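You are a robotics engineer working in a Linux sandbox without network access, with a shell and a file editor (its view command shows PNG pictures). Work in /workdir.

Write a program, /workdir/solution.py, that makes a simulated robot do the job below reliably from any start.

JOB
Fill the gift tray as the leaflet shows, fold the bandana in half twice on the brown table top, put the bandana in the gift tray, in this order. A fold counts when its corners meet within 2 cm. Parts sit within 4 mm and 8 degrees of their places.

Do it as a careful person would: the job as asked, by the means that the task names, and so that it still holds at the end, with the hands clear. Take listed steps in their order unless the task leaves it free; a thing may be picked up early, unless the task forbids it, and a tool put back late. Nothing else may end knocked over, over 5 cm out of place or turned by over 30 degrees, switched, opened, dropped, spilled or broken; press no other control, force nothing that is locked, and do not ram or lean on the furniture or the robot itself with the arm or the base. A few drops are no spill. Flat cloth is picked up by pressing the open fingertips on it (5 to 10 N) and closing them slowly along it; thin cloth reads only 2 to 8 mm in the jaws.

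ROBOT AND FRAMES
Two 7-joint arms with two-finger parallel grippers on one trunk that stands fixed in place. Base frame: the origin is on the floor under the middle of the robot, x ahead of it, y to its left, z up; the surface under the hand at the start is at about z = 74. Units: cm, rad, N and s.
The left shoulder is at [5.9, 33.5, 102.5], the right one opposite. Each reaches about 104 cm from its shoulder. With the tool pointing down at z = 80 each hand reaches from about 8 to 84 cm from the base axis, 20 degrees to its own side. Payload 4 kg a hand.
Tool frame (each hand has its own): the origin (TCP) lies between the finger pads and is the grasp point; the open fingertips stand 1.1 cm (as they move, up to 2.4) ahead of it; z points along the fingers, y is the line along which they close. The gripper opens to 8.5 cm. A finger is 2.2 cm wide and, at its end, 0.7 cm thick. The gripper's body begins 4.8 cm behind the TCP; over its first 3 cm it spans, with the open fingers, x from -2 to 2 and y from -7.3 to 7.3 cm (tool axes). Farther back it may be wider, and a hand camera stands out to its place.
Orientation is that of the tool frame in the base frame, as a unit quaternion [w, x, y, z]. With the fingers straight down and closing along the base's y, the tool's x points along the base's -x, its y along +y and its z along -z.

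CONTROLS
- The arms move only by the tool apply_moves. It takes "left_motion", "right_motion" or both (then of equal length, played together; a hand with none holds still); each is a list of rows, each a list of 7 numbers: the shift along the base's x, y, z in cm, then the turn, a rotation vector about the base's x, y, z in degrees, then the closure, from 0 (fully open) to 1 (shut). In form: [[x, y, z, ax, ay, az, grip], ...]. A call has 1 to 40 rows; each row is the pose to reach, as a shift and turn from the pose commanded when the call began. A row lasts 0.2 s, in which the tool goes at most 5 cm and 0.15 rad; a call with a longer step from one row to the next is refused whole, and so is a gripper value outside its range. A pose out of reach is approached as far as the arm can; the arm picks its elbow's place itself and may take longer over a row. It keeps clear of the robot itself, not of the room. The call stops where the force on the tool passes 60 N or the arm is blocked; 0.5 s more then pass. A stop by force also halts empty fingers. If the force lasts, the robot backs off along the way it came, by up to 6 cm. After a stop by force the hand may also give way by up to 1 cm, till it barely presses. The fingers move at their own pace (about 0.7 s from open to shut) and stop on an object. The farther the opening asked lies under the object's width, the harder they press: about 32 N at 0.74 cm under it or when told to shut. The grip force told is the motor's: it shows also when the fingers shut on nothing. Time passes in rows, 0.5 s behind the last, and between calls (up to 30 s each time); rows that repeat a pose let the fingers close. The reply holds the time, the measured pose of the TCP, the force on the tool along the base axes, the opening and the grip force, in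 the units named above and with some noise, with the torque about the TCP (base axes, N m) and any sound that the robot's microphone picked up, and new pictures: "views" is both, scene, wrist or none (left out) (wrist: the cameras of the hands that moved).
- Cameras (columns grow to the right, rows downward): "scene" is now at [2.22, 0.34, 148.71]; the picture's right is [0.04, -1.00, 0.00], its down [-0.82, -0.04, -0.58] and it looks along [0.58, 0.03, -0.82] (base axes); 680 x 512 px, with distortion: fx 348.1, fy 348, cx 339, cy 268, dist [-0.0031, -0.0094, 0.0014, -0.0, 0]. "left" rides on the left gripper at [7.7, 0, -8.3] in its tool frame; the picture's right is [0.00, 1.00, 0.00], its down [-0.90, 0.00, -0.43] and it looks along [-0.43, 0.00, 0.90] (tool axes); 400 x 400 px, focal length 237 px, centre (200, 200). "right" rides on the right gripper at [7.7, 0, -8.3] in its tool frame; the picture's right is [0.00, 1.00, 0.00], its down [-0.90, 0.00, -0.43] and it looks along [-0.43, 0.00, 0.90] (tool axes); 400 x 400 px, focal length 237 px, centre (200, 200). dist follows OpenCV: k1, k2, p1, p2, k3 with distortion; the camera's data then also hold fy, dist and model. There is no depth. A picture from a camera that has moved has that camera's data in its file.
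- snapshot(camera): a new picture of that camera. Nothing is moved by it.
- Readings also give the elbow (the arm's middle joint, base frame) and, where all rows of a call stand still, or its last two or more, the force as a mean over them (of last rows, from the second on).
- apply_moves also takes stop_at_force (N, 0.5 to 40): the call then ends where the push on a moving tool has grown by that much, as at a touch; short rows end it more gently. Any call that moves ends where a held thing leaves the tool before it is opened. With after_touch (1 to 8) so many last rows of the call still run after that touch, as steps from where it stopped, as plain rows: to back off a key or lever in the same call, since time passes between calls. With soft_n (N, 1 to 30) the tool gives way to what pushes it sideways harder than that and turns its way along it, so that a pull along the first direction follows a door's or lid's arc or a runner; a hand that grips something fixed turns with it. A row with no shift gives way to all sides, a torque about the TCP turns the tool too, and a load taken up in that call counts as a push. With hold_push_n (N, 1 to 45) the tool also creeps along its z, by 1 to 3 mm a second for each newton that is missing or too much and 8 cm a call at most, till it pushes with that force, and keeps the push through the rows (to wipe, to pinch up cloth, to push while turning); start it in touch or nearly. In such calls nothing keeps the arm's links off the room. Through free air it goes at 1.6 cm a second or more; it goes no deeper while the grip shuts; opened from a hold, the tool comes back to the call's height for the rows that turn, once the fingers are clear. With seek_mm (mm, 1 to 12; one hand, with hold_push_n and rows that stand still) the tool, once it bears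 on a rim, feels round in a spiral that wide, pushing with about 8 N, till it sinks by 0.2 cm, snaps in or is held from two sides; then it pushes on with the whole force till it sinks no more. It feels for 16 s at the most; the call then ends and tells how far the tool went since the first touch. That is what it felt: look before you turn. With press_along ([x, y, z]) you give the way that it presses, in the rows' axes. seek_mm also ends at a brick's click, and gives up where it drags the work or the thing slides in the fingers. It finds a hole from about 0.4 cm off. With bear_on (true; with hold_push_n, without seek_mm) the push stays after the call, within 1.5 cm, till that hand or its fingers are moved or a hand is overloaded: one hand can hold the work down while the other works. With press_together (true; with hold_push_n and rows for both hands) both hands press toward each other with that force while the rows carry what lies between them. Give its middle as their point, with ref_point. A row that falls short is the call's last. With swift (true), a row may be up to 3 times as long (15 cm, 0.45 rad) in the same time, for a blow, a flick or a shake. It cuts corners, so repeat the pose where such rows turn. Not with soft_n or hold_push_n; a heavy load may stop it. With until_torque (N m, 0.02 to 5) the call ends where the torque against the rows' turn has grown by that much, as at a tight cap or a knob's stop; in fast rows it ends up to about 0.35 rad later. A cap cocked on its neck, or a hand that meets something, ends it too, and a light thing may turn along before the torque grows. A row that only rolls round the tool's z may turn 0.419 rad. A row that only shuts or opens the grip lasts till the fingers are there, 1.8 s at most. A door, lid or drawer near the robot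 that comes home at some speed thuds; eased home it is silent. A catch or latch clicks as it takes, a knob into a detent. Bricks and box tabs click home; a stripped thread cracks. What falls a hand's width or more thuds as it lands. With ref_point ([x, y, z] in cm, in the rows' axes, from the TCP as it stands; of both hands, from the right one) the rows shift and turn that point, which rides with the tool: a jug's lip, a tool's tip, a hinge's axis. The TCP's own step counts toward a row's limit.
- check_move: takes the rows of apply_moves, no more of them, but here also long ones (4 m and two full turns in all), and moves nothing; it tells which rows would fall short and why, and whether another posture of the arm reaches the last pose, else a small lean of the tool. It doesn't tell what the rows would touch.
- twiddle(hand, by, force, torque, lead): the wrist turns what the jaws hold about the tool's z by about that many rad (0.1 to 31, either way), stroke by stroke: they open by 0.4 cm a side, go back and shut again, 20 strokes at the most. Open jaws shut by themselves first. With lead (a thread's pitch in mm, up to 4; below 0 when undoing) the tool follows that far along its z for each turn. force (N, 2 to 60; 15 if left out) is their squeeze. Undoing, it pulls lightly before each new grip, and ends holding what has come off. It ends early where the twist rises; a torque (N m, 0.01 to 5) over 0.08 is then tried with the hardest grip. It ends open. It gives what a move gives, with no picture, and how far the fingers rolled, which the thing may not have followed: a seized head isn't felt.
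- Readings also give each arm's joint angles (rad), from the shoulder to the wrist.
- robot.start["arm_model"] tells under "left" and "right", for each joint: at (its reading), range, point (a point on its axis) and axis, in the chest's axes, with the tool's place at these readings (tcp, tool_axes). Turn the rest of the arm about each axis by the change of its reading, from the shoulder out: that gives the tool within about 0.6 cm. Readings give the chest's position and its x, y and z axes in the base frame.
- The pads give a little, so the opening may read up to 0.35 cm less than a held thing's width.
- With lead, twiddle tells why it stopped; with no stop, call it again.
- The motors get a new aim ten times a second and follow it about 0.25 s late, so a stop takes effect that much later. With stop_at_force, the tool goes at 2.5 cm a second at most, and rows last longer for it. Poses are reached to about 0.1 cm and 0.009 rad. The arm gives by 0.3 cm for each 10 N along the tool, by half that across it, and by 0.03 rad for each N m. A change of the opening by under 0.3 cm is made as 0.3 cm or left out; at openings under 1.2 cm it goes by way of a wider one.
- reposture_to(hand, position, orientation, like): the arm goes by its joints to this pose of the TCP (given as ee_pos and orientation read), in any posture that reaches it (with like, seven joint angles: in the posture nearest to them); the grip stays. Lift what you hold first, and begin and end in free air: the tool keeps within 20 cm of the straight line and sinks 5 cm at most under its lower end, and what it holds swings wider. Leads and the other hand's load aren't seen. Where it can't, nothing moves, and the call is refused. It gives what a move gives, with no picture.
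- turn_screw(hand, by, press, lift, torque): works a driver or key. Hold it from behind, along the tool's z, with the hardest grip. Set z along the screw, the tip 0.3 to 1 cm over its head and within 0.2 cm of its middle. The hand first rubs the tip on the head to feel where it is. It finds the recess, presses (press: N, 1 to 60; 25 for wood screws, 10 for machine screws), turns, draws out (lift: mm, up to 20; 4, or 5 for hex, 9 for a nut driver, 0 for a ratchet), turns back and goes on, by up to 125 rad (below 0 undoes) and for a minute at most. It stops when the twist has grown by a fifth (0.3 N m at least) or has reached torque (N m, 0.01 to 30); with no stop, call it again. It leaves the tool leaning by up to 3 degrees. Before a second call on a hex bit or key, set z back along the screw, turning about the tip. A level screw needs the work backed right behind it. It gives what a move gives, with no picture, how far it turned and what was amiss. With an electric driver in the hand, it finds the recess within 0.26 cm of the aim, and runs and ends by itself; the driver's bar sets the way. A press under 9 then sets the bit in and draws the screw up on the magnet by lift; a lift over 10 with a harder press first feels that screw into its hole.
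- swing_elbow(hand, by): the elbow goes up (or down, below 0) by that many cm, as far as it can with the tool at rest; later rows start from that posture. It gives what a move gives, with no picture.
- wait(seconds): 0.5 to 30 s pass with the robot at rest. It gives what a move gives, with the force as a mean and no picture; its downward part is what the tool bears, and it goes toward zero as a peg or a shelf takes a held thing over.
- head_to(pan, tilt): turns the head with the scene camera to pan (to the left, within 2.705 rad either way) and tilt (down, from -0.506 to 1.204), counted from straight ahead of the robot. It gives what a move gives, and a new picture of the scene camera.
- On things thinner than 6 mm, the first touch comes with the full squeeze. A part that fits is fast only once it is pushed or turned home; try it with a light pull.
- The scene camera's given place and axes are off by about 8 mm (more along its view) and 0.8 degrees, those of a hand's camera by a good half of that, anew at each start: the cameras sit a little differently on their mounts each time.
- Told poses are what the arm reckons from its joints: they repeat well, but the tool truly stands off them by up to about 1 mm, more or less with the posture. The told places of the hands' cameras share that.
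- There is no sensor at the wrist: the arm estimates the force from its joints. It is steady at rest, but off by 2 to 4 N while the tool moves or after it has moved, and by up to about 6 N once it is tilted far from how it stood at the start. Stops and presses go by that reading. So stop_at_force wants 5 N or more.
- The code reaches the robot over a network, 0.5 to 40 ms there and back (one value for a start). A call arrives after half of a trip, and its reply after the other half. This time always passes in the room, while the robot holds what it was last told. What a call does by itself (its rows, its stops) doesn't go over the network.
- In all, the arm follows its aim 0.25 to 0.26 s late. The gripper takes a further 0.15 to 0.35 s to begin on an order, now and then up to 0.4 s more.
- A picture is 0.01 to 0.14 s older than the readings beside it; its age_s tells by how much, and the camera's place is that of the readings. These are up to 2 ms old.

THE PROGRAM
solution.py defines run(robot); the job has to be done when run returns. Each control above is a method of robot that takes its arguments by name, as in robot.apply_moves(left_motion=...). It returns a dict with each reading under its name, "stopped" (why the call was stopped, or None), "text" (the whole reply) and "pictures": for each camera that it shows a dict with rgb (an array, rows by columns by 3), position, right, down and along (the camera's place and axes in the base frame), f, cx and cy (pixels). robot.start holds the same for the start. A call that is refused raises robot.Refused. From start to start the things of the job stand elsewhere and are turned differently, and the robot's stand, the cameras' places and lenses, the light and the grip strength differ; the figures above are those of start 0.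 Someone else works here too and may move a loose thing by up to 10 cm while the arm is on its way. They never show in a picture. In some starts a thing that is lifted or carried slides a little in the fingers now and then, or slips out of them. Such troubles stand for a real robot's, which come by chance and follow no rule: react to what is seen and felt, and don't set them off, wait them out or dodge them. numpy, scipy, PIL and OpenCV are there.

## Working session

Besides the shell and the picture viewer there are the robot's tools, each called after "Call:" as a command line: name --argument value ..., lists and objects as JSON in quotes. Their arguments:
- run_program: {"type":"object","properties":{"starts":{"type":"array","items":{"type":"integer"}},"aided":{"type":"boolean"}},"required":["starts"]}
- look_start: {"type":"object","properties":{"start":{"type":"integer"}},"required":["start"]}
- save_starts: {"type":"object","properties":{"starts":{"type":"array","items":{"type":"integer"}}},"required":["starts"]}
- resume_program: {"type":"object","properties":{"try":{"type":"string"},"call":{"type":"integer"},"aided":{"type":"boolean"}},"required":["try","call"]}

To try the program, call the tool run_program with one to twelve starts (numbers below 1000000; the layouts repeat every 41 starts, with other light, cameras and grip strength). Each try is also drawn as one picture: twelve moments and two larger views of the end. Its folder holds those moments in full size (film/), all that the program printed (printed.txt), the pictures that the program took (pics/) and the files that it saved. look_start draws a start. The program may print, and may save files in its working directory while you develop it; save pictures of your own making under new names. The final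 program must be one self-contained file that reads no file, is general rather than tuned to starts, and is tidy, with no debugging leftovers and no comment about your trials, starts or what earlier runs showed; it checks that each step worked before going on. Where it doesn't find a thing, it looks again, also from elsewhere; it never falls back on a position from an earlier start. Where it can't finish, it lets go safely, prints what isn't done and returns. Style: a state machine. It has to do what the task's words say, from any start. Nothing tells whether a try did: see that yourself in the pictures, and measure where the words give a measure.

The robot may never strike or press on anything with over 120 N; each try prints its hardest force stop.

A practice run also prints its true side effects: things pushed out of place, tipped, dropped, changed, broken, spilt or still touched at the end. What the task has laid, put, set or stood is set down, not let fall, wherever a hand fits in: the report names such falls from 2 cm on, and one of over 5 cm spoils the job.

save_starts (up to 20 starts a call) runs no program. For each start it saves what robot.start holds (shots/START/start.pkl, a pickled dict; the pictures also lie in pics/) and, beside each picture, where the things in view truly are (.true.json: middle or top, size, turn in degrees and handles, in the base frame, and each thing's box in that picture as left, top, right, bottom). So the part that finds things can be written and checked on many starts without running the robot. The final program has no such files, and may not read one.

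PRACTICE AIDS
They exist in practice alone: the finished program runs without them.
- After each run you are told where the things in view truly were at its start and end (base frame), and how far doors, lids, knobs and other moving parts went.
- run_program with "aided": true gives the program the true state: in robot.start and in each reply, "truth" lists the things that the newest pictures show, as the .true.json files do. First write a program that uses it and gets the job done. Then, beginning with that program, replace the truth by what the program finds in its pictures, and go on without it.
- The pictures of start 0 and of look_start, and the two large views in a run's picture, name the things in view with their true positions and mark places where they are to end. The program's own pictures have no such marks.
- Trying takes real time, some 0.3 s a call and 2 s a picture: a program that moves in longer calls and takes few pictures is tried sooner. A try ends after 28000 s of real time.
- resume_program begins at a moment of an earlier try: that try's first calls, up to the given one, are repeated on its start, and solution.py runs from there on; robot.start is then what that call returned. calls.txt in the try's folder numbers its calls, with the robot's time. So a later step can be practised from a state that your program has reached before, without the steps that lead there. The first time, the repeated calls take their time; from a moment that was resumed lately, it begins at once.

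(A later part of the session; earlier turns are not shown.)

Call:
run_program --starts '[2,3,6,9,17,25]' --aided true

```text
start 2: the program ran to its end; ended at 289 s after 177 calls; force stops 0; side effects: none; picture: runs/017_start2/film.png
truly, at the start (base frame, cm): gift tray middle [57.9, -38.6, 75.5], turned 36.0 degrees; divider bar middle [71.0, -6.2, 75.8], turned -79.0 degrees; velvet insert middle [60.9, -7.8, 77.3], turned 102.0 degrees; yellow miniature middle [45.5, -16.4, 76.5], turned -23.0 degrees; green miniature middle [59.6, 6.5, 76.5], turned -171.0 degrees; blue miniature middle [46.6, -8.0, 76.5], turned 9.0 degrees; pink miniature middle [78.3, -12.4, 76.5], turned -88.0 degrees; hand cream pot middle [45.3, -1.7, 75.6], turned 156.0 degrees; gold scarf ring middle [52.1, 4.0, 74.7], turned -161.0 degrees; silver scarf ring middle [52.9, -16.5, 74.7], turned 4.0 degrees; bandana middle [62.0, 34.2, 74.2], its own corners [[40.9, 42.9, 74.2], [52.7, 13.5, 74.1], [83.3, 24.7, 74.3], [71.4, 55.6, 74.1]], 94% lying open; brown table top top [75.5, 2.0, 74.0], turned -90.0 degrees; gift tray top [60.2, -41.6, 74.4], turned 36.0 degrees
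truly, at the end (base frame, cm): gift tray middle [58.0, -38.0, 75.5], turned 36.0 degrees; divider bar middle [54.1, -32.5, 76.2], turned 36.0 degrees; velvet insert middle [51.6, -29.3, 77.7], turned 36.0 degrees; yellow miniature middle [45.0, -34.1, 79.1], turned 35.0 degrees; green miniature middle [47.5, -32.3, 79.1], turned -144.0 degrees; blue miniature middle [50.0, -30.4, 79.1], turned 36.0 degrees; pink miniature middle [52.5, -28.7, 79.1], turned -144.0 degrees; hand cream pot middle [55.4, -26.5, 78.2], turned 148.0 degrees; gold scarf ring middle [58.4, -24.4, 78.9], turned -166.0 degrees; silver scarf ring middle [58.4, -24.3, 80.4], turned -2.0 degrees; bandana middle [62.0, 34.2, 74.2], its own corners [[40.9, 42.9, 74.2], [52.7, 13.5, 74.1], [83.3, 24.7, 74.3], [71.4, 55.6, 74.1]], 94% lying open; brown table top top [75.5, 2.0, 74.0], turned -90.0 degrees; gift tray top [60.2, -41.1, 74.4], turned 36.0 degrees
ok
! set down pink [52. -8. 74.] 0.01

start 3: the program ran to its end; ended at 336 s after 199 calls; force stops 0; side effects: none; picture: runs/017_start3/film.png
truly, at the start (base frame, cm): gift tray middle [53.8, -55.0, 75.5], turned 113.0 degrees; divider bar middle [66.0, -17.8, 75.8], turned -89.0 degrees; velvet insert middle [73.2, -14.7, 77.3], turned 86.0 degrees; yellow miniature middle [43.3, -34.6, 76.5], turned -137.0 degrees; green miniature middle [50.1, -20.1, 76.5], turned -103.0 degrees; blue miniature middle [50.8, -27.3, 76.5], turned -113.0 degrees; pink miniature middle [54.1, -16.8, 76.5], turned 137.0 degrees; hand cream pot middle [56.7, -23.3, 75.6], turned 67.0 degrees; gold scarf ring middle [56.0, -31.5, 74.7], turned -102.0 degrees; silver scarf ring middle [60.9, -17.7, 74.7], turned 17.0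 degrees; bandana middle [53.4, 17.0, 74.2], its own corners [[33.7, 28.6, 74.2], [41.2, -2.3, 74.1], [73.1, 4.5, 74.3], [65.8, 36.7, 74.1]], 94% lying open; brown table top top [70.5, -13.0, 74.0], turned -90.0 degrees; gift tray top [57.3, -53.5, 74.4], turned 113.0 degrees
truly, at the end (base frame, cm): gift tray middle [53.5, -55.5, 75.5], turned 113.0 degrees; divider bar middle [47.3, -58.1, 76.2], turned -67.0 degrees; velvet insert middle [43.5, -59.6, 77.7], turned 113.0 degrees; yellow miniature middle [46.6, -67.2, 79.1], turned 113.0 degrees; green miniature middle [45.4, -64.3, 79.1], turned 112.0 degrees; blue miniature middle [44.3, -61.5, 79.1], turned 113.0 degrees; pink miniature middle [43.1, -58.5, 79.1], turned 113.0 degrees; hand cream pot middle [41.6, -55.2, 78.2], turned 121.0 degrees; gold scarf ring middle [40.3, -51.9, 78.9], turned -102.0 degrees; silver scarf ring middle [40.3, -52.0, 80.4], turned 15.0 degrees; bandana middle [53.4, 17.0, 74.2], its own corners [[33.7, 28.6, 74.2], [41.2, -2.3, 74.1], [73.1, 4.5, 74.3], [65.8, 36.7, 74.1]], 94% lying open; brown table top top [70.5, -13.0, 74.0], turned -90.0 degrees; gift tray top [57.0, -54.0, 74.4], turned 113.0 degrees
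ok
! cannot leave insert
! set down insert [52. -8. 74.] 0.0
! cannot leave pot
! set down pot [ 55. -17.  74.] 0.04

start 6: the program ran to its end; ended at 171 s after 86 calls; force stops 0; side effects: none; picture: runs/017_start6/film.png
truly, at the start (base frame, cm): gift tray middle [46.6, -37.0, 75.5], turned -1.0 degrees; divider bar middle [63.5, -8.4, 75.8], turned -95.0 degrees; velvet insert middle [74.1, -13.0, 77.3], turned 92.0 degrees; yellow miniature middle [48.3, -6.3, 76.5], turned -13.0 degrees; green miniature middle [37.8, 6.6, 76.5], turned -37.0 degrees; blue miniature middle [56.2, -19.3, 76.5], turned 51.0 degrees; pink miniature middle [56.2, -8.5, 76.5], turned 29.0 degrees; hand cream pot middle [58.0, 2.3, 75.6], turned -145.0 degrees; gold scarf ring middle [66.6, -24.9, 74.7], turned 102.0 degrees; silver scarf ring middle [48.9, -13.6, 74.7], turned 138.0 degrees; bandana middle [55.3, 28.9, 74.2], its own corners [[36.1, 41.3, 74.2], [42.3, 10.2, 74.1], [74.4, 15.6, 74.3], [68.5, 48.1, 74.1]], 94% lying open; brown table top top [70.5, -3.0, 74.0], turned -90.0 degrees; gift tray top [46.6, -40.8, 74.4], turned -1.0 degrees
truly, at the end (base frame, cm): gift tray middle [47.3, -36.5, 75.5], turned -1.0 degrees; divider bar middle [47.0, -29.5, 77.5], turned 180.0 degrees; velvet insert middle [47.1, -25.5, 77.7], turned -2.0 degrees; yellow miniature middle [38.9, -25.3, 79.1], turned -2.0 degrees; green miniature middle [37.8, 6.6, 76.5], turned -37.0 degrees; blue miniature middle [56.2, -19.3, 76.5], turned 51.0 degrees; pink miniature middle [56.2, -8.5, 76.5], turned 29.0 degrees; hand cream pot middle [58.0, 2.3, 75.6], turned -145.0 degrees; gold scarf ring middle [66.6, -24.9, 74.7], turned 102.0 degrees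; silver scarf ring middle [48.9, -13.6, 74.7], turned 138.0 degrees; bandana middle [55.3, 28.9, 74.2], its own corners [[36.1, 41.3, 74.2], [42.3, 10.2, 74.1], [74.4, 15.6, 74.3], [68.5, 48.1, 74.1]], 94% lying open; brown table top top [70.5, -3.0, 74.0], turned -90.0 degrees; gift tray top [47.2, -40.3, 74.4], turned -1.0 degrees; leaflet middle [90.9, -26.3, 87.3], turned -96.0 degrees
ok
! rim divider 0 0.93
! the green is nowhere to be seen

start 9: the program ran to its end; ended at 270 s after 166 calls; force stops 0; side effects: none; picture: runs/017_start9/film.png
truly, at the start (base frame, cm): gift tray middle [51.5, -42.2, 75.5], turned 81.0 degrees; divider bar middle [62.1, -12.8, 75.8], turned -87.0 degrees; velvet insert middle [55.1, -13.9, 77.3], turned -96.0 degrees; yellow miniature middle [30.9, -15.3, 76.5], turned -148.0 degrees; green miniature middle [36.0, -12.3, 76.5], turned -60.0 degrees; blue miniature middle [70.9, -17.2, 76.5], turned -170.0 degrees; pink miniature middle [72.3, -12.8, 76.5], turned -102.0 degrees; hand cream pot middle [40.0, -24.3, 75.6], turned -89.0 degrees; gold scarf ring middle [44.2, -12.0, 74.7], turned 147.0 degrees; silver scarf ring middle [43.2, -0.3, 74.7], turned 105.0 degrees; bandana middle [54.0, 23.3, 74.2], its own corners [[33.1, 32.6, 74.2], [44.1, 2.8, 74.1], [74.9, 13.1, 74.3], [64.1, 44.3, 74.1]], 94% lying open; brown table top top [65.5, -8.0, 74.0], turned -90.0 degrees; gift tray top [55.3, -42.8, 74.4], turned 81.0 degrees
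truly, at the end (base frame, cm): gift tray middle [51.1, -41.8, 75.5], turned 80.0 degrees; divider bar middle [44.4, -40.6, 76.2], turned -99.0 degrees; velvet insert middle [40.3, -40.0, 77.7], turned 80.0 degrees; yellow miniature middle [38.9, -48.1, 79.1], turned 81.0 degrees; green miniature middle [39.4, -45.1, 79.1], turned -99.0 degrees; blue miniature middle [40.0, -42.1, 79.1], turned 81.0 degrees; pink miniature middle [40.5, -39.0, 79.1], turned -100.0 degrees; hand cream pot middle [41.1, -35.4, 78.2], turned -94.0 degrees; gold scarf ring middle [41.7, -31.8, 78.9], turned 147.0 degrees; silver scarf ring middle [41.7, -31.7, 80.4], turned 106.0 degrees; bandana middle [54.0, 23.3, 74.2], its own corners [[33.1, 32.6, 74.2], [44.1, 2.8, 74.1], [74.9, 13.1, 74.3], [64.1, 44.3, 74.1]], 94% lying open; brown table top top [65.5, -8.0, 74.0], turned -90.0 degrees; gift tray top [54.9, -42.4, 74.4], turned 80.0 degrees
ok

start 17: the program ran to its end; ended at 310 s after 186 calls; force stops 0; side effects: none; picture: runs/017_start17/film.png
truly, at the start (base frame, cm): gift tray middle [71.4, -57.4, 75.5], turned -89.0 degrees; divider bar middle [76.0, -24.7, 75.8], turned -90.0 degrees; velvet insert middle [69.7, -24.6, 77.3], turned -84.0 degrees; yellow miniature middle [85.3, -30.5, 76.5], turned -98.0 degrees; green miniature middle [58.8, -25.1, 76.5], turned 34.0 degrees; blue miniature middle [60.2, -35.0, 76.5], turned 168.0 degrees; pink miniature middle [56.0, -32.0, 76.5], turned -107.0 degrees; hand cream pot middle [71.4, -38.6, 75.6], turned -8.0 degrees; gold scarf ring middle [55.6, -11.0, 74.7], turned -148.0 degrees; silver scarf ring middle [78.3, -10.1, 74.7], turned 68.0 degrees; bandana middle [62.7, 13.1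, 74.2], its own corners [[44.3, 26.8, 74.2], [48.5, -4.7, 74.1], [80.9, -1.3, 74.3], [77.1, 31.5, 74.1]], 94% lying open; brown table top top [80.5, -18.0, 74.0], turned -90.0 degrees; gift tray top [67.6, -57.4, 74.4], turned -89.0 degrees
truly, at the end (base frame, cm): gift tray middle [53.3, -54.9, 75.5], turned -92.0 degrees; divider bar middle [60.1, -55.2, 76.2], turned -92.0 degrees; velvet insert middle [64.3, -55.2, 77.7], turned -92.0 degrees; yellow miniature middle [64.5, -47.0, 79.1], turned -92.0 degrees; green miniature middle [64.5, -50.1, 79.1], turned -92.0 degrees; blue miniature middle [64.3, -53.2, 79.1], turned 88.0 degrees; pink miniature middle [64.3, -56.3, 79.1], turned -92.0 degrees; hand cream pot middle [64.1, -60.0, 78.2], turned -8.0 degrees; gold scarf ring middle [64.0, -63.6, 78.9], turned -172.0 degrees; silver scarf ring middle [64.1, -63.6, 80.4], turned 79.0 degrees; bandana middle [62.7, 13.1, 74.2], its own corners [[44.3, 26.8, 74.2], [48.5, -4.7, 74.1], [80.9, -1.3, 74.3], [77.1, 31.5, 74.1]], 94% lying open; brown table top top [80.5, -18.0, 74.0], turned -90.0 degrees; gift tray top [49.5, -54.8, 74.4], turned -92.0 degrees
ok
! shift [-15.76   2.78   0.  ]
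! set down yellow [ 55. -20.  74.] -0.03

start 25: the program ran to its end; ended at 320 s after 197 calls; force stops 0; side effects: none; picture: runs/017_start25/film.png
truly, at the start (base frame, cm): gift tray middle [71.8, -50.7, 75.5], turned -75.0 degrees; divider bar middle [85.6, -23.8, 75.8], turned -94.0 degrees; velvet insert middle [71.1, -18.6, 77.3], turned -78.0 degrees; yellow miniature middle [78.6, -28.4, 76.5], turned 80.0 degrees; green miniature middle [50.1, -34.6, 76.5], turned 139.0 degrees; blue miniature middle [56.7, -11.7, 76.5], turned -170.0 degrees; pink miniature middle [59.8, -22.2, 76.5], turned -94.0 degrees; hand cream pot middle [58.3, -32.9, 75.6], turned 0.0 degrees; gold scarf ring middle [53.7, -20.1, 74.7], turned -81.0 degrees; silver scarf ring middle [61.3, -6.4, 74.7], turned -113.0 degrees; bandana middle [70.2, 19.2, 74.2], its own corners [[52.3, 33.4, 74.2], [55.4, 1.8, 74.1], [87.9, 4.1, 74.3], [85.2, 37.0, 74.1]], 94% lying open; brown table top top [85.5, -13.0, 74.0], turned -90.0 degrees; gift tray top [68.2, -51.7, 74.4], turned -75.0 degrees
truly, at the end (base frame, cm): gift tray middle [57.4, -51.0, 75.5], turned -75.0 degrees; divider bar middle [63.9, -49.2, 76.2], turned 105.0 degrees; velvet insert middle [67.9, -48.3, 77.7], turned -75.0 degrees; yellow miniature middle [65.8, -40.3, 79.1], turned -75.0 degrees; green miniature middle [66.5, -43.4, 79.1], turned 105.0 degrees; blue miniature middle [67.4, -46.3, 79.1], turned 106.0 degrees; pink miniature middle [68.2, -49.4, 79.1], turned -75.0 degrees; hand cream pot middle [69.2, -52.9, 78.2], turned 4.0 degrees; gold scarf ring middle [70.1, -56.4, 78.9], turned -90.0 degrees; silver scarf ring middle [70.2, -56.4, 80.4], turned -119.0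 degrees; bandana middle [70.2, 19.2, 74.2], its own corners [[52.3, 33.4, 74.2], [55.4, 1.8, 74.1], [87.9, 4.1, 74.3], [85.2, 37.0, 74.1]], 94% lying open; brown table top top [85.5, -13.0, 74.0], turned -90.0 degrees; gift tray top [53.7, -52.0, 74.4], turned -75.0 degrees
ok
! shift [-15.   0.   0.]
! cannot leave yellow
! set down yellow [52. -8. 74.] 0.07
! rim green 0 2.08
```

```bash
cd /workdir && ls && ls src dev runs && wc -l src/*.py && cat src/a_geom.py src/b_things.py
```

```text
__pycache__
dev
pics
runs
shots
solution.py
src
start0
tmp
dev:
base0.py
base1.py
base2.py
build.sh
cl1.py
colstat.py
e_parts.py
e_survey.py
ed.py
kin0.py
meas.py
mont.py
ov.py
replay.py
show.py
slides.py
truth.py
vz.py
wrap.py

runs:
002_start1
004_start0
005_start0
006_start37
007_start18
007_start28
007_start37
008_start18
008_start28
008_start37
009_start28
009_start37
010_start37
011_start28
011_start37
012_start14
012_start21
012_start7
013_start0
013_start1
014_start1
014_start2
014_start3
014_start4
015_start2
015_start3
015_start4
015_start5
016_start2
016_start3
016_start4
016_start6
016_start8
016_start9
017_start17
017_start2
017_start25
017_start3
017_start6
017_start9

src:
a_geom.py
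b_things.py
c_vision.py
d_motion.py
e_scene.py
f_parts.py
  165 src/a_geom.py
   62 src/b_things.py
  314 src/c_vision.py
  187 src/d_motion.py
  255 src/e_scene.py
  382 src/f_parts.py
 1365 total
import functools
import heapq
import itertools

import cv2
import numpy as np
from scipy import ndimage
from scipy.spatial.transform import Rotation

# ---------------------------------------------------------------- geometry

UP = np.array([0., 0., 1.])
norm = np.linalg.norm


def vec(*values):
    return np.array(values, float)


def unit(v):
    return np.asarray(v, float) / max(norm(v), 1e-9)


def at_height(p, z):
    return vec(p[0], p[1], z)


def at_level(points, z):
    return np.c_[points[:, :2], np.full(len(points), z)]


def level(v):
    return unit(at_height(v, 0))


def heading(v):
    return np.degrees(np.arctan2(v[1], v[0]))


def towards(degrees):
    return vec(np.cos(np.radians(degrees)), np.sin(np.radians(degrees)), 0)


def turn(rotation_vector):
    """The rotation matrix of a rotation vector in degrees."""
    return cv2.Rodrigues(np.radians(np.asarray(rotation_vector, float)))[0]


def turn_of(matrix):
    return Rotation.from_matrix(matrix).as_rotvec(degrees=True)


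def angle_between(a, b):
    return np.degrees(np.arccos(np.clip(unit(a) @ unit(b), -1, 1)))


def nearest_turn(angle, reference, period=360):
    return angle + period * round((reference - angle) / period)


class Frame:
    """A rigid placement: frame(points) maps points out of it, a @ b chains two."""

    def __init__(self, p=(0, 0, 0), R=np.eye(3)):
        self.p, self.R = np.array(p, float), np.array(R, float)

    def __call__(self, points):
        return np.asarray(points, float) @ self.R.T + self.p

    def __matmul__(self, other):
        return Frame(self(other.p), self.R @ other.R)

    @property
    def inv(self):
        return Frame(-self.R.T @ self.p, self.R.T)

    def shifted(self, by):
        return Frame(self.p + by, self.R)

    def turned(self, rotation_vector):
        """Turned about its own origin, by a vector in the outer axes."""
        return Frame(self.p, turn(rotation_vector) @ self.R)


def frame(x=0., y=0., z=0., yaw=0.):
    return Frame((x, y, z), turn((0, 0, yaw)))


class Solid:
    """An upright box or cylinder in the frame of the thing that it belongs to."""

    def __init__(self, x, y, size, z0, z1, colour=None, bore=0.):
        self.round, self.bore = np.isscalar(size), bore
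        sx, sy = (size, size) if self.round else size
        self.mid, self.half = vec(x, y, (z0 + z1) / 2), vec(sx, sy, z1 - z0) / 2
        self.colour = colour

    def distance(self, points):
        """How far the points lie outside; below zero inside."""
        q = np.abs(points - self.mid)
        if self.round:
            q = np.stack([np.hypot(q[..., 0], q[..., 1]), q[..., 2]], -1) - self.half[1:]
        else:
            q = q - self.half
        return norm(np.maximum(q, 0), axis=-1) + np.minimum(q.max(-1), 0)

    def hides(self, points, eye, grow=0.):
        """Whether the solid lies between each point and the eye."""
        o, d, half = points - self.mid, eye - points, self.half + grow
        d = np.where(np.abs(d) < 1e-9, 1e-9, d)
        a, b = (-half - o) / d, (half - o) / d
        enter, leave = np.minimum(a, b).max(1), np.maximum(a, b).min(1)
        if self.round:
            dd, od = (d[:, :2] ** 2).sum(1), (o * d)[:, :2].sum(1)
            root = np.sqrt(np.maximum(od ** 2 - dd * ((o[:, :2] ** 2).sum(1) - half[0] ** 2), 0))
            enter, leave = np.maximum(enter, (-od - root) / dd), np.minimum(leave, (root - od) / dd)
        return np.minimum(leave, 1) > np.maximum(enter, 0)

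    def grown(self, by):
        size = 2 * (self.half[0] if self.round else self.half[:2]) + 2 * by
        return Solid(*self.mid[:2], size, self.mid[2] - 1.1 * self.half[2], self.mid[2] + 1.1 * self.half[2], self.colour, self.bore - 2 * by)

    def skin(self, step):
        """Points on the surface, and the outward area vector that each stands for."""
        def spread(half):
            n = max(2, int(round(2 * half / step)))
            return ((np.arange(n) + .5) / n * 2 - 1) * half, 2 * half / n
        rows = []
        for axis in [2] if self.round else range(3):
            i, j = (axis + 1) % 3, (axis + 2) % 3
            (us, du), (vs, dv) = spread(self.half[i]), spread(self.half[j])
            for u, v, side in itertools.product(us, vs, (-1, 1)):
                if not self.round or self.bore / 2 <= np.hypot(u, v) < self.half[0]:
                    rows.append(np.r_[np.roll([side * self.half[axis], u, v], axis), np.roll([side * du * dv, 0, 0], axis)])
        if self.round:
            (arcs, du), (zs, dv) = spread(np.pi * self.half[0]), spread(self.half[2])
            for arc, z in itertools.product(arcs, zs):
                out = towards(np.degrees(arc / self.half[0]))
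                rows.append(np.r_[out * self.half[0] + z * UP, out * du * dv])
        return np.array(rows)[:, :3] + self.mid, np.array(rows)[:, 3:]


def line(a, b, step=.3):
    """An edge as rows of point and direction."""
    a, b = vec(*a), vec(*b)
    n = int(np.clip(norm(b - a) / step, 2, 24))
    margin = min(.25 / norm(b - a), .3)
    return np.c_[a + np.linspace(margin, 1 - margin, n)[:, None] * (b - a), np.tile(unit(b - a), (n, 1))]


def circle(x, y, z, diameter):
    a = np.linspace(0, 2 * np.pi, int(8 + 8 * diameter), endpoint=False)
    c, s = np.cos(a), np.sin(a)
    return np.c_[x + c * diameter / 2, y + s * diameter / 2, 0 * a + z, -s, c, 0 * a]


def rectangle(x, y, z, size):
    corners = [(x + i * size[0] / 2, y + j * size[1] / 2, z) for i, j in ((-1, -1), (1, -1), (1, 1), (-1, 1))]
    return np.vstack([line(corners[k - 1], corners[k]) for k in range(4)])


def box_edges(size, z0, z1):
    posts = [line((i * size[0] / 2, j * size[1] / 2, z0), (i * size[0] / 2, j * size[1] / 2, z1))
             for i in (-1, 1) for j in (-1, 1)]
    return np.vstack([rectangle(0, 0, z0, size), rectangle(0, 0, z1, size)] + posts)


# ---------------------------------------------------------------- the things (cm)

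TABLE = 74.
TRAY_SIZE, TRAY_HEIGHT, TRAY_WALL = (21.8, 28.4), 3., .4
SLOT_Y, INSERT_Y, BED_Y = 6.93, 10.86, -3.9       # the divider, the insert and the bandana in the tray
INSERT_TOP, POCKET_DEPTH, WELL_DEPTH = 3.8, 1.6, 1.6
POCKET_X = {'yellow': -8.2, 'green': -5.1, 'blue': -2., 'pink': 1.1}
WELL_X, PEG_X, PEG_TOP, RING_HEIGHT = 4.75, 8.39, 6.6, 1.5
CLOTH_SIDE = 33.


class Thing:
    """A rigid thing: its shape and its looks.

    solids are its body, looks the coloured shapes by which it is found, edges the lines by which it is
    measured, spins the turns about its upright axis that leave it as it was, and rests the ways it may lie
    other than upright."""

    def __init__(self, name, solids, edges, spins=(0,), looks=None, grain=.45, rests=()):
        self.name, self.solids, self.edges, self.spins = name, solids, np.vstack(edges), spins
        self.looks, self.grain, self.rests = looks or solids, grain, [Frame(), *rests]
        self.radius = norm(solids[0].mid[:2]) + norm(solids[0].half[:2])
        self.points = np.vstack([solid.skin(.7)[0] for solid in solids] + [self.edges[::2, :3]])

    def distance(self, points, pose):
        local = pose.inv(points)
        return np.min([solid.distance(local) for solid in self.solids], 0)


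def lying(rotation_vector, height):
    return Frame(height * UP, turn(rotation_vector))


def make_things():
    """Each thing stands on the origin of its own frame."""
    (width, length), any_spin = TRAY_SIZE, range(0, 360, 15)
    walls = [Solid(side * (width - TRAY_WALL) / 2, 0, (TRAY_WALL, length), 0, TRAY_HEIGHT) for side in (-1, 1)]
    walls += [Solid(0, side * (length - TRAY_WALL) / 2, (width, TRAY_WALL), 0, TRAY_HEIGHT) for side in (-1, 1)]
    ribs = [(i * 10.25, SLOT_Y + j * .85) for i in (-1, 1) for j in (-1, 1)]
    things = [
        Thing('tray', walls + [Solid(0, 0, TRAY_SIZE, 0, TRAY_WALL)] + [Solid(x, y, (.5, .4), 0, TRAY_HEIGHT) for x, y in ribs],
              [box_edges((21.86, 28.4), 0, TRAY_HEIGHT)],
              looks=[Solid(0, 0, TRAY_SIZE, 0, TRAY_HEIGHT, 'pale')], grain=2.),
        Thing('divider', [Solid(0, 0, (20.9, 1.2), 0, 3.6, 'gold')], [box_edges((20.9, 1.22), 0, 3.56)], (0, 180), grain=.8,
              rests=[lying((90, 0, 0), .6)]),
        Thing('insert', [Solid(0, 0, (20, 5.6), 0, INSERT_TOP, 'red'), Solid(PEG_X, 0, 1.5, INSERT_TOP, PEG_TOP, 'red')],
              [box_edges((20, 5.56), 0, INSERT_TOP), circle(WELL_X, 0, INSERT_TOP, 3.3), circle(PEG_X, 0, PEG_TOP, 1.5)]
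              + [rectangle(x, 0, INSERT_TOP, (2.48, 1.67)) for x in POCKET_X.values()]
              + [circle(x, -1.85, INSERT_TOP, 1.2) for x in POCKET_X.values()], grain=1.),
        Thing('pot', [Solid(0, 0, 3.2, 0, 3.3)], [circle(0, 0, 0, 3.15), circle(0, 0, 3.2, 3.22)], any_spin,
              looks=[Solid(0, 0, 3.2, 2.2, 3.2, 'pale')], rests=[lying((90, 0, 0), 1.6)]),
        Thing('leaflet', [Solid(0, 0, (42, .4), 0, 29.7)], [line((-21, 0, 0), (21, 0, 0))])]
    for colour in POCKET_X:
        body, cap = Solid(0, 0, (2.4, 1.6), 0, 3.5, {'yellow': 'gold', 'pink': 'red'}.get(colour, colour)), Solid(0, 0, 1.3, 3.5, 5, 'gold')
        things.append(Thing(colour, [body, cap], [box_edges((2.37, 1.53), 0, 3.43), circle(0, 0, 4.93, 1.3)], (0, 180),
                            rests=[lying((90, 0, 0), .8), lying((0, 90, 0), 1.2)]))
    for name, looks in (('gold ring', Solid(0, 0, 2.6, .4, RING_HEIGHT, 'gold', 1.5)), ('silver ring', Solid(0, 0, 2.7, 1.4, 1.45, 'pale', 1.8))):
        things.append(Thing(name, [Solid(0, 0, 2.6, 0, RING_HEIGHT)], [circle(0, 0, 1.46, 2.61), circle(0, 0, 1.46, 1.93)],
                            any_spin, looks=[looks], grain=.3, rests=[lying((90, 0, 0), 1.3)]))
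    return {thing.name: thing for thing in things}
```

```bash
cd /workdir && cat src/c_vision.py
```

```text
# ---------------------------------------------------------------- seeing

def tip_reach(opening):
    """How far the fingertips stand ahead of the TCP."""
    return np.sqrt(32.66 - (opening / 2 - .55) ** 2) - 3.255


def finger_shades(opening):
    """Boxes in the tool frame that cover all that the palm and the fingers hide from the hand's camera."""
    tip, palm = tip_reach(opening), Solid(0, 0, (3.6, 7), -8, -4.9)
    return [palm] + [Solid(0, side * (opening / 2 + middle), size, tip - far, tip - near) for side in (-1, 1)
                     for middle, size, far, near in ((.6, (2.6, 1.6), 2, -.2), (1., (2.8, 2.4), 4, 1.2), (1.9, (3.6, 4.2), 7.5, 3))]


class Camera:
    """What is learnt about one camera: the error of its mount (cm, degrees), and how it shows the table's brown."""

    def __init__(self):
        self.mount, self.calibrated, self.brown = np.zeros(6), False, None


class View:
    """One picture, with the camera that took it, its hand's tool at that moment, and points along the arms in view."""

    def __init__(self, picture, camera, tool=None, opening=0., limbs=()):
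        axes = np.array([picture['right'], picture['down'], picture['along']]).T
        self.told = Frame(picture['position'], Rotation.from_matrix(axes).as_matrix())
        self.camera, self.tool, self.limbs = camera, tool, limbs
        self.shades = finger_shades(opening) if tool else []
        self.f, self.centre = vec(picture['f'], picture.get('fy', picture['f'])), vec(picture['cx'], picture['cy']) - .5
        rgb = np.asarray(picture['rgb'], np.float32)
        if picture.get('dist') is not None:
            lens = np.array([[self.f[0], 0, self.centre[0]], [0, self.f[1], self.centre[1]], [0, 0, 1]])
            rgb = cv2.undistort(rgb, lens, vec(*picture['dist']))
        self.rgb, self.size = cv2.GaussianBlur(rgb, (0, 0), .7), vec(*rgb.shape[1::-1])
        if camera.brown is None:
            camera.brown = self.table_colour()

    def colour(self):
        """A mask for each colour, told by red and blue against green and by brightness, all against the table's."""
        logs = np.log(self.rgb + 4) - self.camera.brown
        red, blue, light = logs[..., 0] - logs[..., 1], logs[..., 2] - logs[..., 1], logs.mean(2)
        brown = (np.abs(red) < .12) & (np.abs(blue + 1.7 * red) < .15)
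        return {
            'brown': brown,
            'gold': (blue + 2 * red < -.21) & (blue < -.04) & (red > -.2) & (red < .3),
            'green': (red < -.2) & (blue < np.minimum(-.25 - red, .15)),
            'teal': (red < -.62) & (blue > .22) & (blue < .52),
            'blue': (red < -.1) & (blue > .2 + .7 * np.minimum(-red, .3) + .25 * np.maximum(-.45 - red, 0)),
            'red': (red > .05) & (blue > .08) & (blue + red > .28),
            'pale': (red > -.45) & (red < -.13) & (blue > .02) & (blue < .43) & (light > -.1),
            'black': (light < -.6) & (red < -.1) & (blue > .05) & (blue < .4)}

    @property
    def eye(self):
        return self.told @ Frame(self.camera.mount[:3], turn(self.camera.mount[3:]))

    def logs_at(self, points):
        pixels = self.project(points)
        return np.log(self.sample(pixels[None, self.inside(pixels)])[0] + 4)

    def table_colour(self):
        """The commonest brown in the direction of the table top."""
        found = self.logs_at(np.array(list(itertools.product(range(35, 90), range(-65, 45), [TABLE])), float))
        tint, middle = found[:, [0, 2]] - found[:, [1]], vec(.33, -.38)
        for width in (.18, .13, .1, .1):
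            chosen = norm(tint - middle, axis=1) < width
            middle = np.median(tint[chosen], 0)
        return np.median(found[chosen], 0)

    def take_colours_from(self, tray_pose):
        """The table's sheen shifts its colour in close views; the tray's matt floor is the steadier standard."""
        floor = np.array(list(itertools.product(range(-6, 7), range(-8, 9), [TRAY_WALL])), float)
        self.camera.brown = np.median(self.logs_at(tray_pose(floor)), 0) - (.58, .815, 1.)

    def project(self, points):
        q = self.eye.inv(points)
        return q[..., :2] / np.maximum(q[..., 2:], .5) * self.f + self.centre

    def inside(self, pixels, margin=1):
        return ((pixels >= margin) & (pixels <= self.size - 1 - margin)).all(-1)

    def ground(self, pixels, z):
        """Where the rays of these pixels meet the level z."""
        eye = self.eye
        rays = np.c_[(pixels - self.centre) / self.f, np.ones(len(pixels))] @ eye.R.T
        return eye.p + rays * ((z - eye.p[2]) / np.minimum(rays[:, 2], -.05))[:, None]

    def sample(self, pixels, image=None):
        pixels = pixels.astype(np.float32)
        return cv2.remap(self.rgb if image is None else image, pixels[..., 0], pixels[..., 1], cv2.INTER_CUBIC,
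                         borderMode=cv2.BORDER_REPLICATE)

    def sees(self, points, placed, own=None):
        """Which points are in the picture and hidden neither by the fingers nor by the placed things."""
        eye, seen = self.eye.p, self.inside(self.project(points), 4)
        for thing, pose in placed.items():
            local, origin = pose.inv(points), pose.inv(eye)
            for solid in thing.solids:
                seen &= ~solid.hides(local, origin, -.09 if thing is own else .1)
        for solid in self.shades:
            seen &= ~solid.hides(self.tool.inv(points), self.tool.inv(eye))
        return seen

    def cover(self, placed):
        """A mask of the pixels that the arms, the fingers and the placed things take up."""
        mask = np.zeros(self.rgb.shape[:2], np.uint8)
        corners = np.array(list(itertools.product((-1, 1), repeat=3)))
        shapes = [(pose, solid, 3 if thing.name == 'leaflet' else .3) for thing, pose in placed.items() for solid in thing.solids]
        for pose, solid, margin in shapes + [(self.tool, solid, 0) for solid in self.shades]:
            points = pose(solid.mid + corners * (solid.half + margin))
            if self.eye.inv(points)[:, 2].max() > 1:
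                cv2.fillConvexPoly(mask, cv2.convexHull(np.round(self.project(points)).astype(np.int32)), 1)
        for point in self.limbs:
            depth = self.eye.inv(point)[2]
            if depth > 12:
                cv2.circle(mask, np.round(self.project(point)).astype(int).tolist(), int(8 * self.f[0] / depth), 1, -1)
        return mask > 0

    def cloth(self):
        """A mask of the bandana with its white pattern."""
        teal = cv2.morphologyEx(self.colour['teal'].astype(np.uint8), cv2.MORPH_OPEN, np.ones((2, 2), np.uint8))
        near = cv2.morphologyEx(teal, cv2.MORPH_CLOSE, np.ones((15, 15), np.uint8))
        return ndimage.binary_fill_holes(near)


class Finder:
    """Finds a thing by colour: a pose is good where its shape covers its colours and just outside they end."""

    def __init__(self, thing, views, others):
        self.thing, self.views, self.maps = thing, views, []
        colours = [solid.colour for solid in thing.looks]
        for view in views:
            unknown = view.cover(others) | view.colour['black'] | view.cloth()
            against = np.where(view.colour['brown'], -1, -.3)
            self.maps.append(np.array([np.pad(np.where(view.colour[c], 1, against) * ~unknown, 1) for c in colours]))
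        self.skins = [self.skin(0), self.skin(.7 * thing.grain)]

    def skin(self, grow):
        skins = [solid.grown(grow).skin(self.thing.grain) for solid in self.thing.looks]
        parts = [(points, areas, np.full(len(points), index)) for index, (points, areas) in enumerate(skins)]
        points, areas, colour = (np.concatenate(column) for column in zip(*parts))
        scatter = np.random.default_rng(0).uniform(-.4, .4, points.shape) * self.thing.grain
        return points + np.cross(scatter, areas / norm(areas, axis=1, keepdims=True)), areas, colour

    def rate(self, R, p):
        """For each pose its score, and the share of its visible area that shows its colours."""
        sums = np.zeros((2, 3, len(p)))
        for view, evidence in zip(self.views, self.maps):
            eye = view.eye
            spin, shift = (eye.R.T @ R).astype(np.float32), eye.inv(p).astype(np.float32)
            for k, (points, areas, colour) in enumerate(self.skins):
                q = spin @ points.T.astype(np.float32) + shift[:, :, None]
                depth = np.maximum(q[:, 2], 2)
                area = np.maximum(-((spin @ areas.T.astype(np.float32)) * q).sum(1), 0) / depth ** 3 * view.f[0] ** 2
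                u, v = (np.clip(q[:, i] / depth * view.f[i] + view.centre[i] + 1.5, 0, view.size[i] + 1).astype(int) for i in (0, 1))
                found = evidence[colour, v, u]
                sums[k] += (area * found).sum(1), (area * (found > 0)).sum(1), (area * (found != 0)).sum(1)
        (score, coloured, seen), (_, coloured_wide, seen_wide) = sums
        spill = np.clip((coloured_wide - coloured) / np.maximum(seen_wide - seen, .15 * seen + 1), 0, 1)
        return score + .3 * coloured - 1.2 * spill * coloured, coloured / (seen + 10)

    def spots(self, z, rng):
        """Places at the level z within the blobs of the thing's colour; those in a blob of about its size count most."""
        spots, chances = [], []
        for view, evidence in zip(self.views, self.maps):
            _, labels, blobs, centres = cv2.connectedComponentsWithStats((evidence[0, 1:-1, 1:-1] > 0).astype(np.uint8))
            v, u = np.nonzero(labels)
            inward = rng.uniform(size=(len(u), 1)) ** .3
            spots.append(view.ground(np.c_[u, v] * (1 - inward) + centres[labels[v, u]] * inward, z))
            area = blobs[labels[v, u], cv2.CC_STAT_AREA] * (norm(spots[-1] - view.eye.p, axis=1) / view.f[0]) ** 2
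            ratio = area / (4 * self.thing.looks[0].half[0] * self.thing.looks[0].half[1])
            chances.append(np.minimum(3 * ratio, 1) / np.maximum(ratio / 3, 1) ** 2)
        return np.vstack(spots), np.concatenate(chances)

    def search(self, allowed, floor=lambda spots: TABLE, rests=None, rng=np.random.default_rng(0)):
        """The best pose whose place passes the test allowed, with its score and share; None if nothing shows."""
        best = None
        for rest in rests or self.thing.rests[:1]:
            middle = rest(self.thing.looks[0].mid)
            spots, chances = self.spots(TABLE + middle[2], rng)
            chances = chances * allowed(spots)
            if not chances.any():
                continue
            count = int(np.clip(np.count_nonzero(chances), 400, 2500))
            tries = np.c_[spots[rng.choice(len(spots), count, p=chances / chances.sum()), :2], rng.uniform(0, 360, count)]
            tries[:, :2] -= (Rotation.from_euler('z', tries[:, 2:], degrees=True).apply(middle))[:, :2]
            for spread in (2., 1.4, 1., .7, .5, .3, .2, .12, .07):
                R = Rotation.from_euler('z', tries[:, 2:], degrees=True).as_matrix()
                p = np.c_[tries[:, :2], np.zeros(len(tries)) + floor(tries[:, :2])] + R @ rest.p
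                score, share = self.rate(R @ rest.R, p)
                order = np.argsort(-np.where(allowed(p), score, -np.inf))[:int(4 + 25 * spread)]
                top = (score[order[0]], share[order[0]], Frame(p[order[0]], R[order[0]] @ rest.R))
                scatter = spread * self.thing.grain * vec(1, 1, 50 / self.thing.radius)
                tries = np.vstack([tries[order], np.repeat(tries[order], 8, 0) + rng.normal(size=(8 * len(order), 3)) * scatter])
            if best is None or top[0] > best[0]:
                best = top
        return best


class Match:
    """The edges of a picture that lie nearest to the visible edges of a thing, within about sigma pixels."""

    def __init__(self, view, thing, placed, sigma):
        self.view, self.thing, pose = view, thing, placed[thing]
        edges = thing.edges[view.sees(pose(thing.edges[:, :3]), placed, thing)]
        self.points, self.count, self.agreeing = edges[:, :3], len(edges), 0
        if not len(edges):
            return
        pixels = view.project(pose(self.points))
        along = view.project(pose(self.points + .05 * edges[:, 3:])) - pixels
        self.normals = along[:, ::-1] * (1, -1) / np.maximum(norm(along, axis=1, keepdims=True), 1e-9)
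        steps = np.arange(-3 * sigma - 1, 3 * sigma + 1.01, .5)
        profile = view.sample(pixels[:, None] + self.normals[:, None] * steps[:, None])
        slope, steps = norm(profile[:, 2:] - profile[:, :-2], axis=2), steps[1:-1]
        peak = np.pad((slope[:, 1:-1] >= slope[:, 2:]) & (slope[:, 1:-1] >= slope[:, :-2]), ((0, 0), (1, 1)))
        k = np.clip((peak * np.minimum(slope, 30) * np.exp(-.5 * (steps / sigma) ** 2)).argmax(1), 1, len(steps) - 2)
        rows = np.arange(len(k))
        before, top, after = slope[rows, k - 1], slope[rows, k], slope[rows, k + 1]
        offset = steps[k] + .25 * (before - after) / np.minimum(before - 2 * top + after, -1e-6) * peak[rows, k]
        self.pixels = pixels + self.normals * offset[:, None]
        self.weights = np.clip((top - 3) / 12, 0, 1) * peak[rows, k]
        self.agreeing = int(((self.weights > .2) & (np.abs(offset) < 1.3)).sum())

    def linear(self, pose):
        """The misses in pixels, and how they change with the thing's pose and with the camera's mount."""
        eye, points = self.view.eye, pose(self.points)
        q = eye.inv(points)
        across = self.normals * self.view.f / q[:, 2:]
        a = np.c_[across, -(across * q[:, :2]).sum(1) / q[:, 2]]
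        world = a @ eye.R.T
        miss = ((self.view.project(points) - self.pixels) * self.normals).sum(1)
        return miss, np.c_[world, np.radians(np.cross(points - pose.p, world))], -np.c_[a, np.radians(np.cross(q, a))]


def freedom(shifts, turns, axes=np.eye(3)):
    """How far a pose may be off along and about the given axes (cm, degrees), as the weights of a prior."""
    return np.kron(np.eye(2), axes) @ np.diag(1 / np.r_[shifts, turns] ** 2) @ np.kron(np.eye(2), axes.T)


ON_THE_TABLE = freedom((3, 3, .02), (.02, .02, 30))


def solve(matches, placed, priors, sigma, camera=None):
    """Moves the things in priors (thing: expected pose and freedom), and the camera's mount, onto the matches."""
    slot = {thing: np.arange(6) + 6 * k + 6 for k, thing in enumerate(priors)}
    for _ in range(3):
        H, g = np.zeros((6 + 6 * len(slot),) * 2), np.zeros(6 + 6 * len(slot))
        H[:6, :6] = np.eye(6) * (3 if camera else 1e12)
        g[:6] = 3 * camera.mount if camera else 0
        for thing, (expected, weight) in priors.items():
            H[np.ix_(slot[thing], slot[thing])] = weight
            g[slot[thing]] = weight @ np.r_[placed[thing].p - expected.p, turn_of(placed[thing].R @ expected.R.T)]
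        for match in matches:
            if match.count:
                miss, by_pose, by_mount = match.linear(placed[match.thing])
                J, index = np.c_[by_mount, by_pose], np.r_[:6, slot[match.thing]]
                weight = match.weights / (1 + (miss / (.6 * sigma)) ** 2) ** 2
                H[np.ix_(index, index)] += J.T @ (weight[:, None] * J)
                g[index] += J.T @ (weight * miss)
        step = -np.linalg.solve(H, g)
        for thing, index in slot.items():
            placed[thing] = placed[thing].shifted(step[index[:3]]).turned(step[index[3:]])
        if camera:
            camera.mount = camera.mount + step[:6]


def fit(views, placed, priors, camera=None, sigmas=(4, 3, 2, 1.4, 1)):
    """Fits the things in priors to the pictures' edges. Tells for each how many edge points agree, and their share."""
    for sigma in sigmas:
        matches = [Match(view, thing, placed, sigma) for view in views for thing in priors]
        solve(matches, placed, priors, sigma, camera)
    result = {}
    for thing in priors:
        agreeing, count = np.sum([(m.agreeing, m.count) for m in matches if m.thing is thing], 0)
        result[thing] = agreeing, agreeing / max(count, 1)
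    return result


def find_leaflet(view, others):
    """The leaflet's pose by its foot: a pale line as long as itself, with bare table before it and beside it."""
    x, y = np.meshgrid(np.arange(30, 130, .5), np.arange(-100, 60, .5), indexing='ij')
    pixels, known = view.project(np.stack([x, y, 0 * x + TABLE], -1)), ~view.cover(others) & ~view.cloth()
    contrast = view.sample(pixels, (known * (view.colour['pale'] * 1. - view.colour['brown'])).astype(np.float32)) * view.inside(pixels)
    offsets, best = np.stack(np.meshgrid(*[np.arange(-30, 30.1, .5)] * 2, 0, indexing='ij'), -1)[:, :, 0], (.55, None)
    for yaw in range(-130, -49, 2):
        along, behind, _ = np.moveaxis(frame(yaw=yaw).inv(offsets), -1, 0)
        face, front = (np.abs(along) < 20.5) & (behind > 0) & (behind < 1.5), (np.abs(along) < 21) & (behind < 0) & (behind > -1.5)
        beside = (np.abs(along) > 22) & (np.abs(along) < 27) & (behind > 0) & (behind < 1.5)
        score = cv2.filter2D(contrast, -1, .4 * face / face.sum() - .3 * front / front.sum() - .3 * beside / beside.sum())
        k = np.unravel_index(score.argmax(), score.shape)
        if score[k] > best[0]:
            best = score[k], frame(x[k], y[k], TABLE, yaw) @ Frame(R=turn((-27, 0, 0)))
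    print('  leaflet', best[0], best[1] and (best[1].p, heading(best[1].R[:, 0])))  #D
    return best[1]


def rib_signs(views, placed, tray):
    """How much more the tray's walls show ribs where its pose expects them than at the other end."""
    signs = []
    for end in (1, -1):
        total = 1e-6
        for view, side in itertools.product(views, (-1, 1)):
            grid = np.stack(np.meshgrid(side * np.linspace(10.1, 10.4, 4), end * (SLOT_Y + np.arange(-2, 2.01, .1)), (2.4, 2.95),
                                        indexing='ij'), -1)
            points = placed[tray](grid.transpose(0, 2, 1, 3).reshape(8, -1, 3))
            if view.sees(points[-1], {t: pose for t, pose in placed.items() if t is not tray}).all():
                light = np.log(view.sample(view.project(points)).mean(2) + 4).reshape(4, 2, -1).mean(0)
                total += np.abs(light - ndimage.gaussian_filter1d(light, 6, mode='nearest'))[:, 6:-6].mean()
        signs.append(total)
    return signs[0] / signs[1]
```

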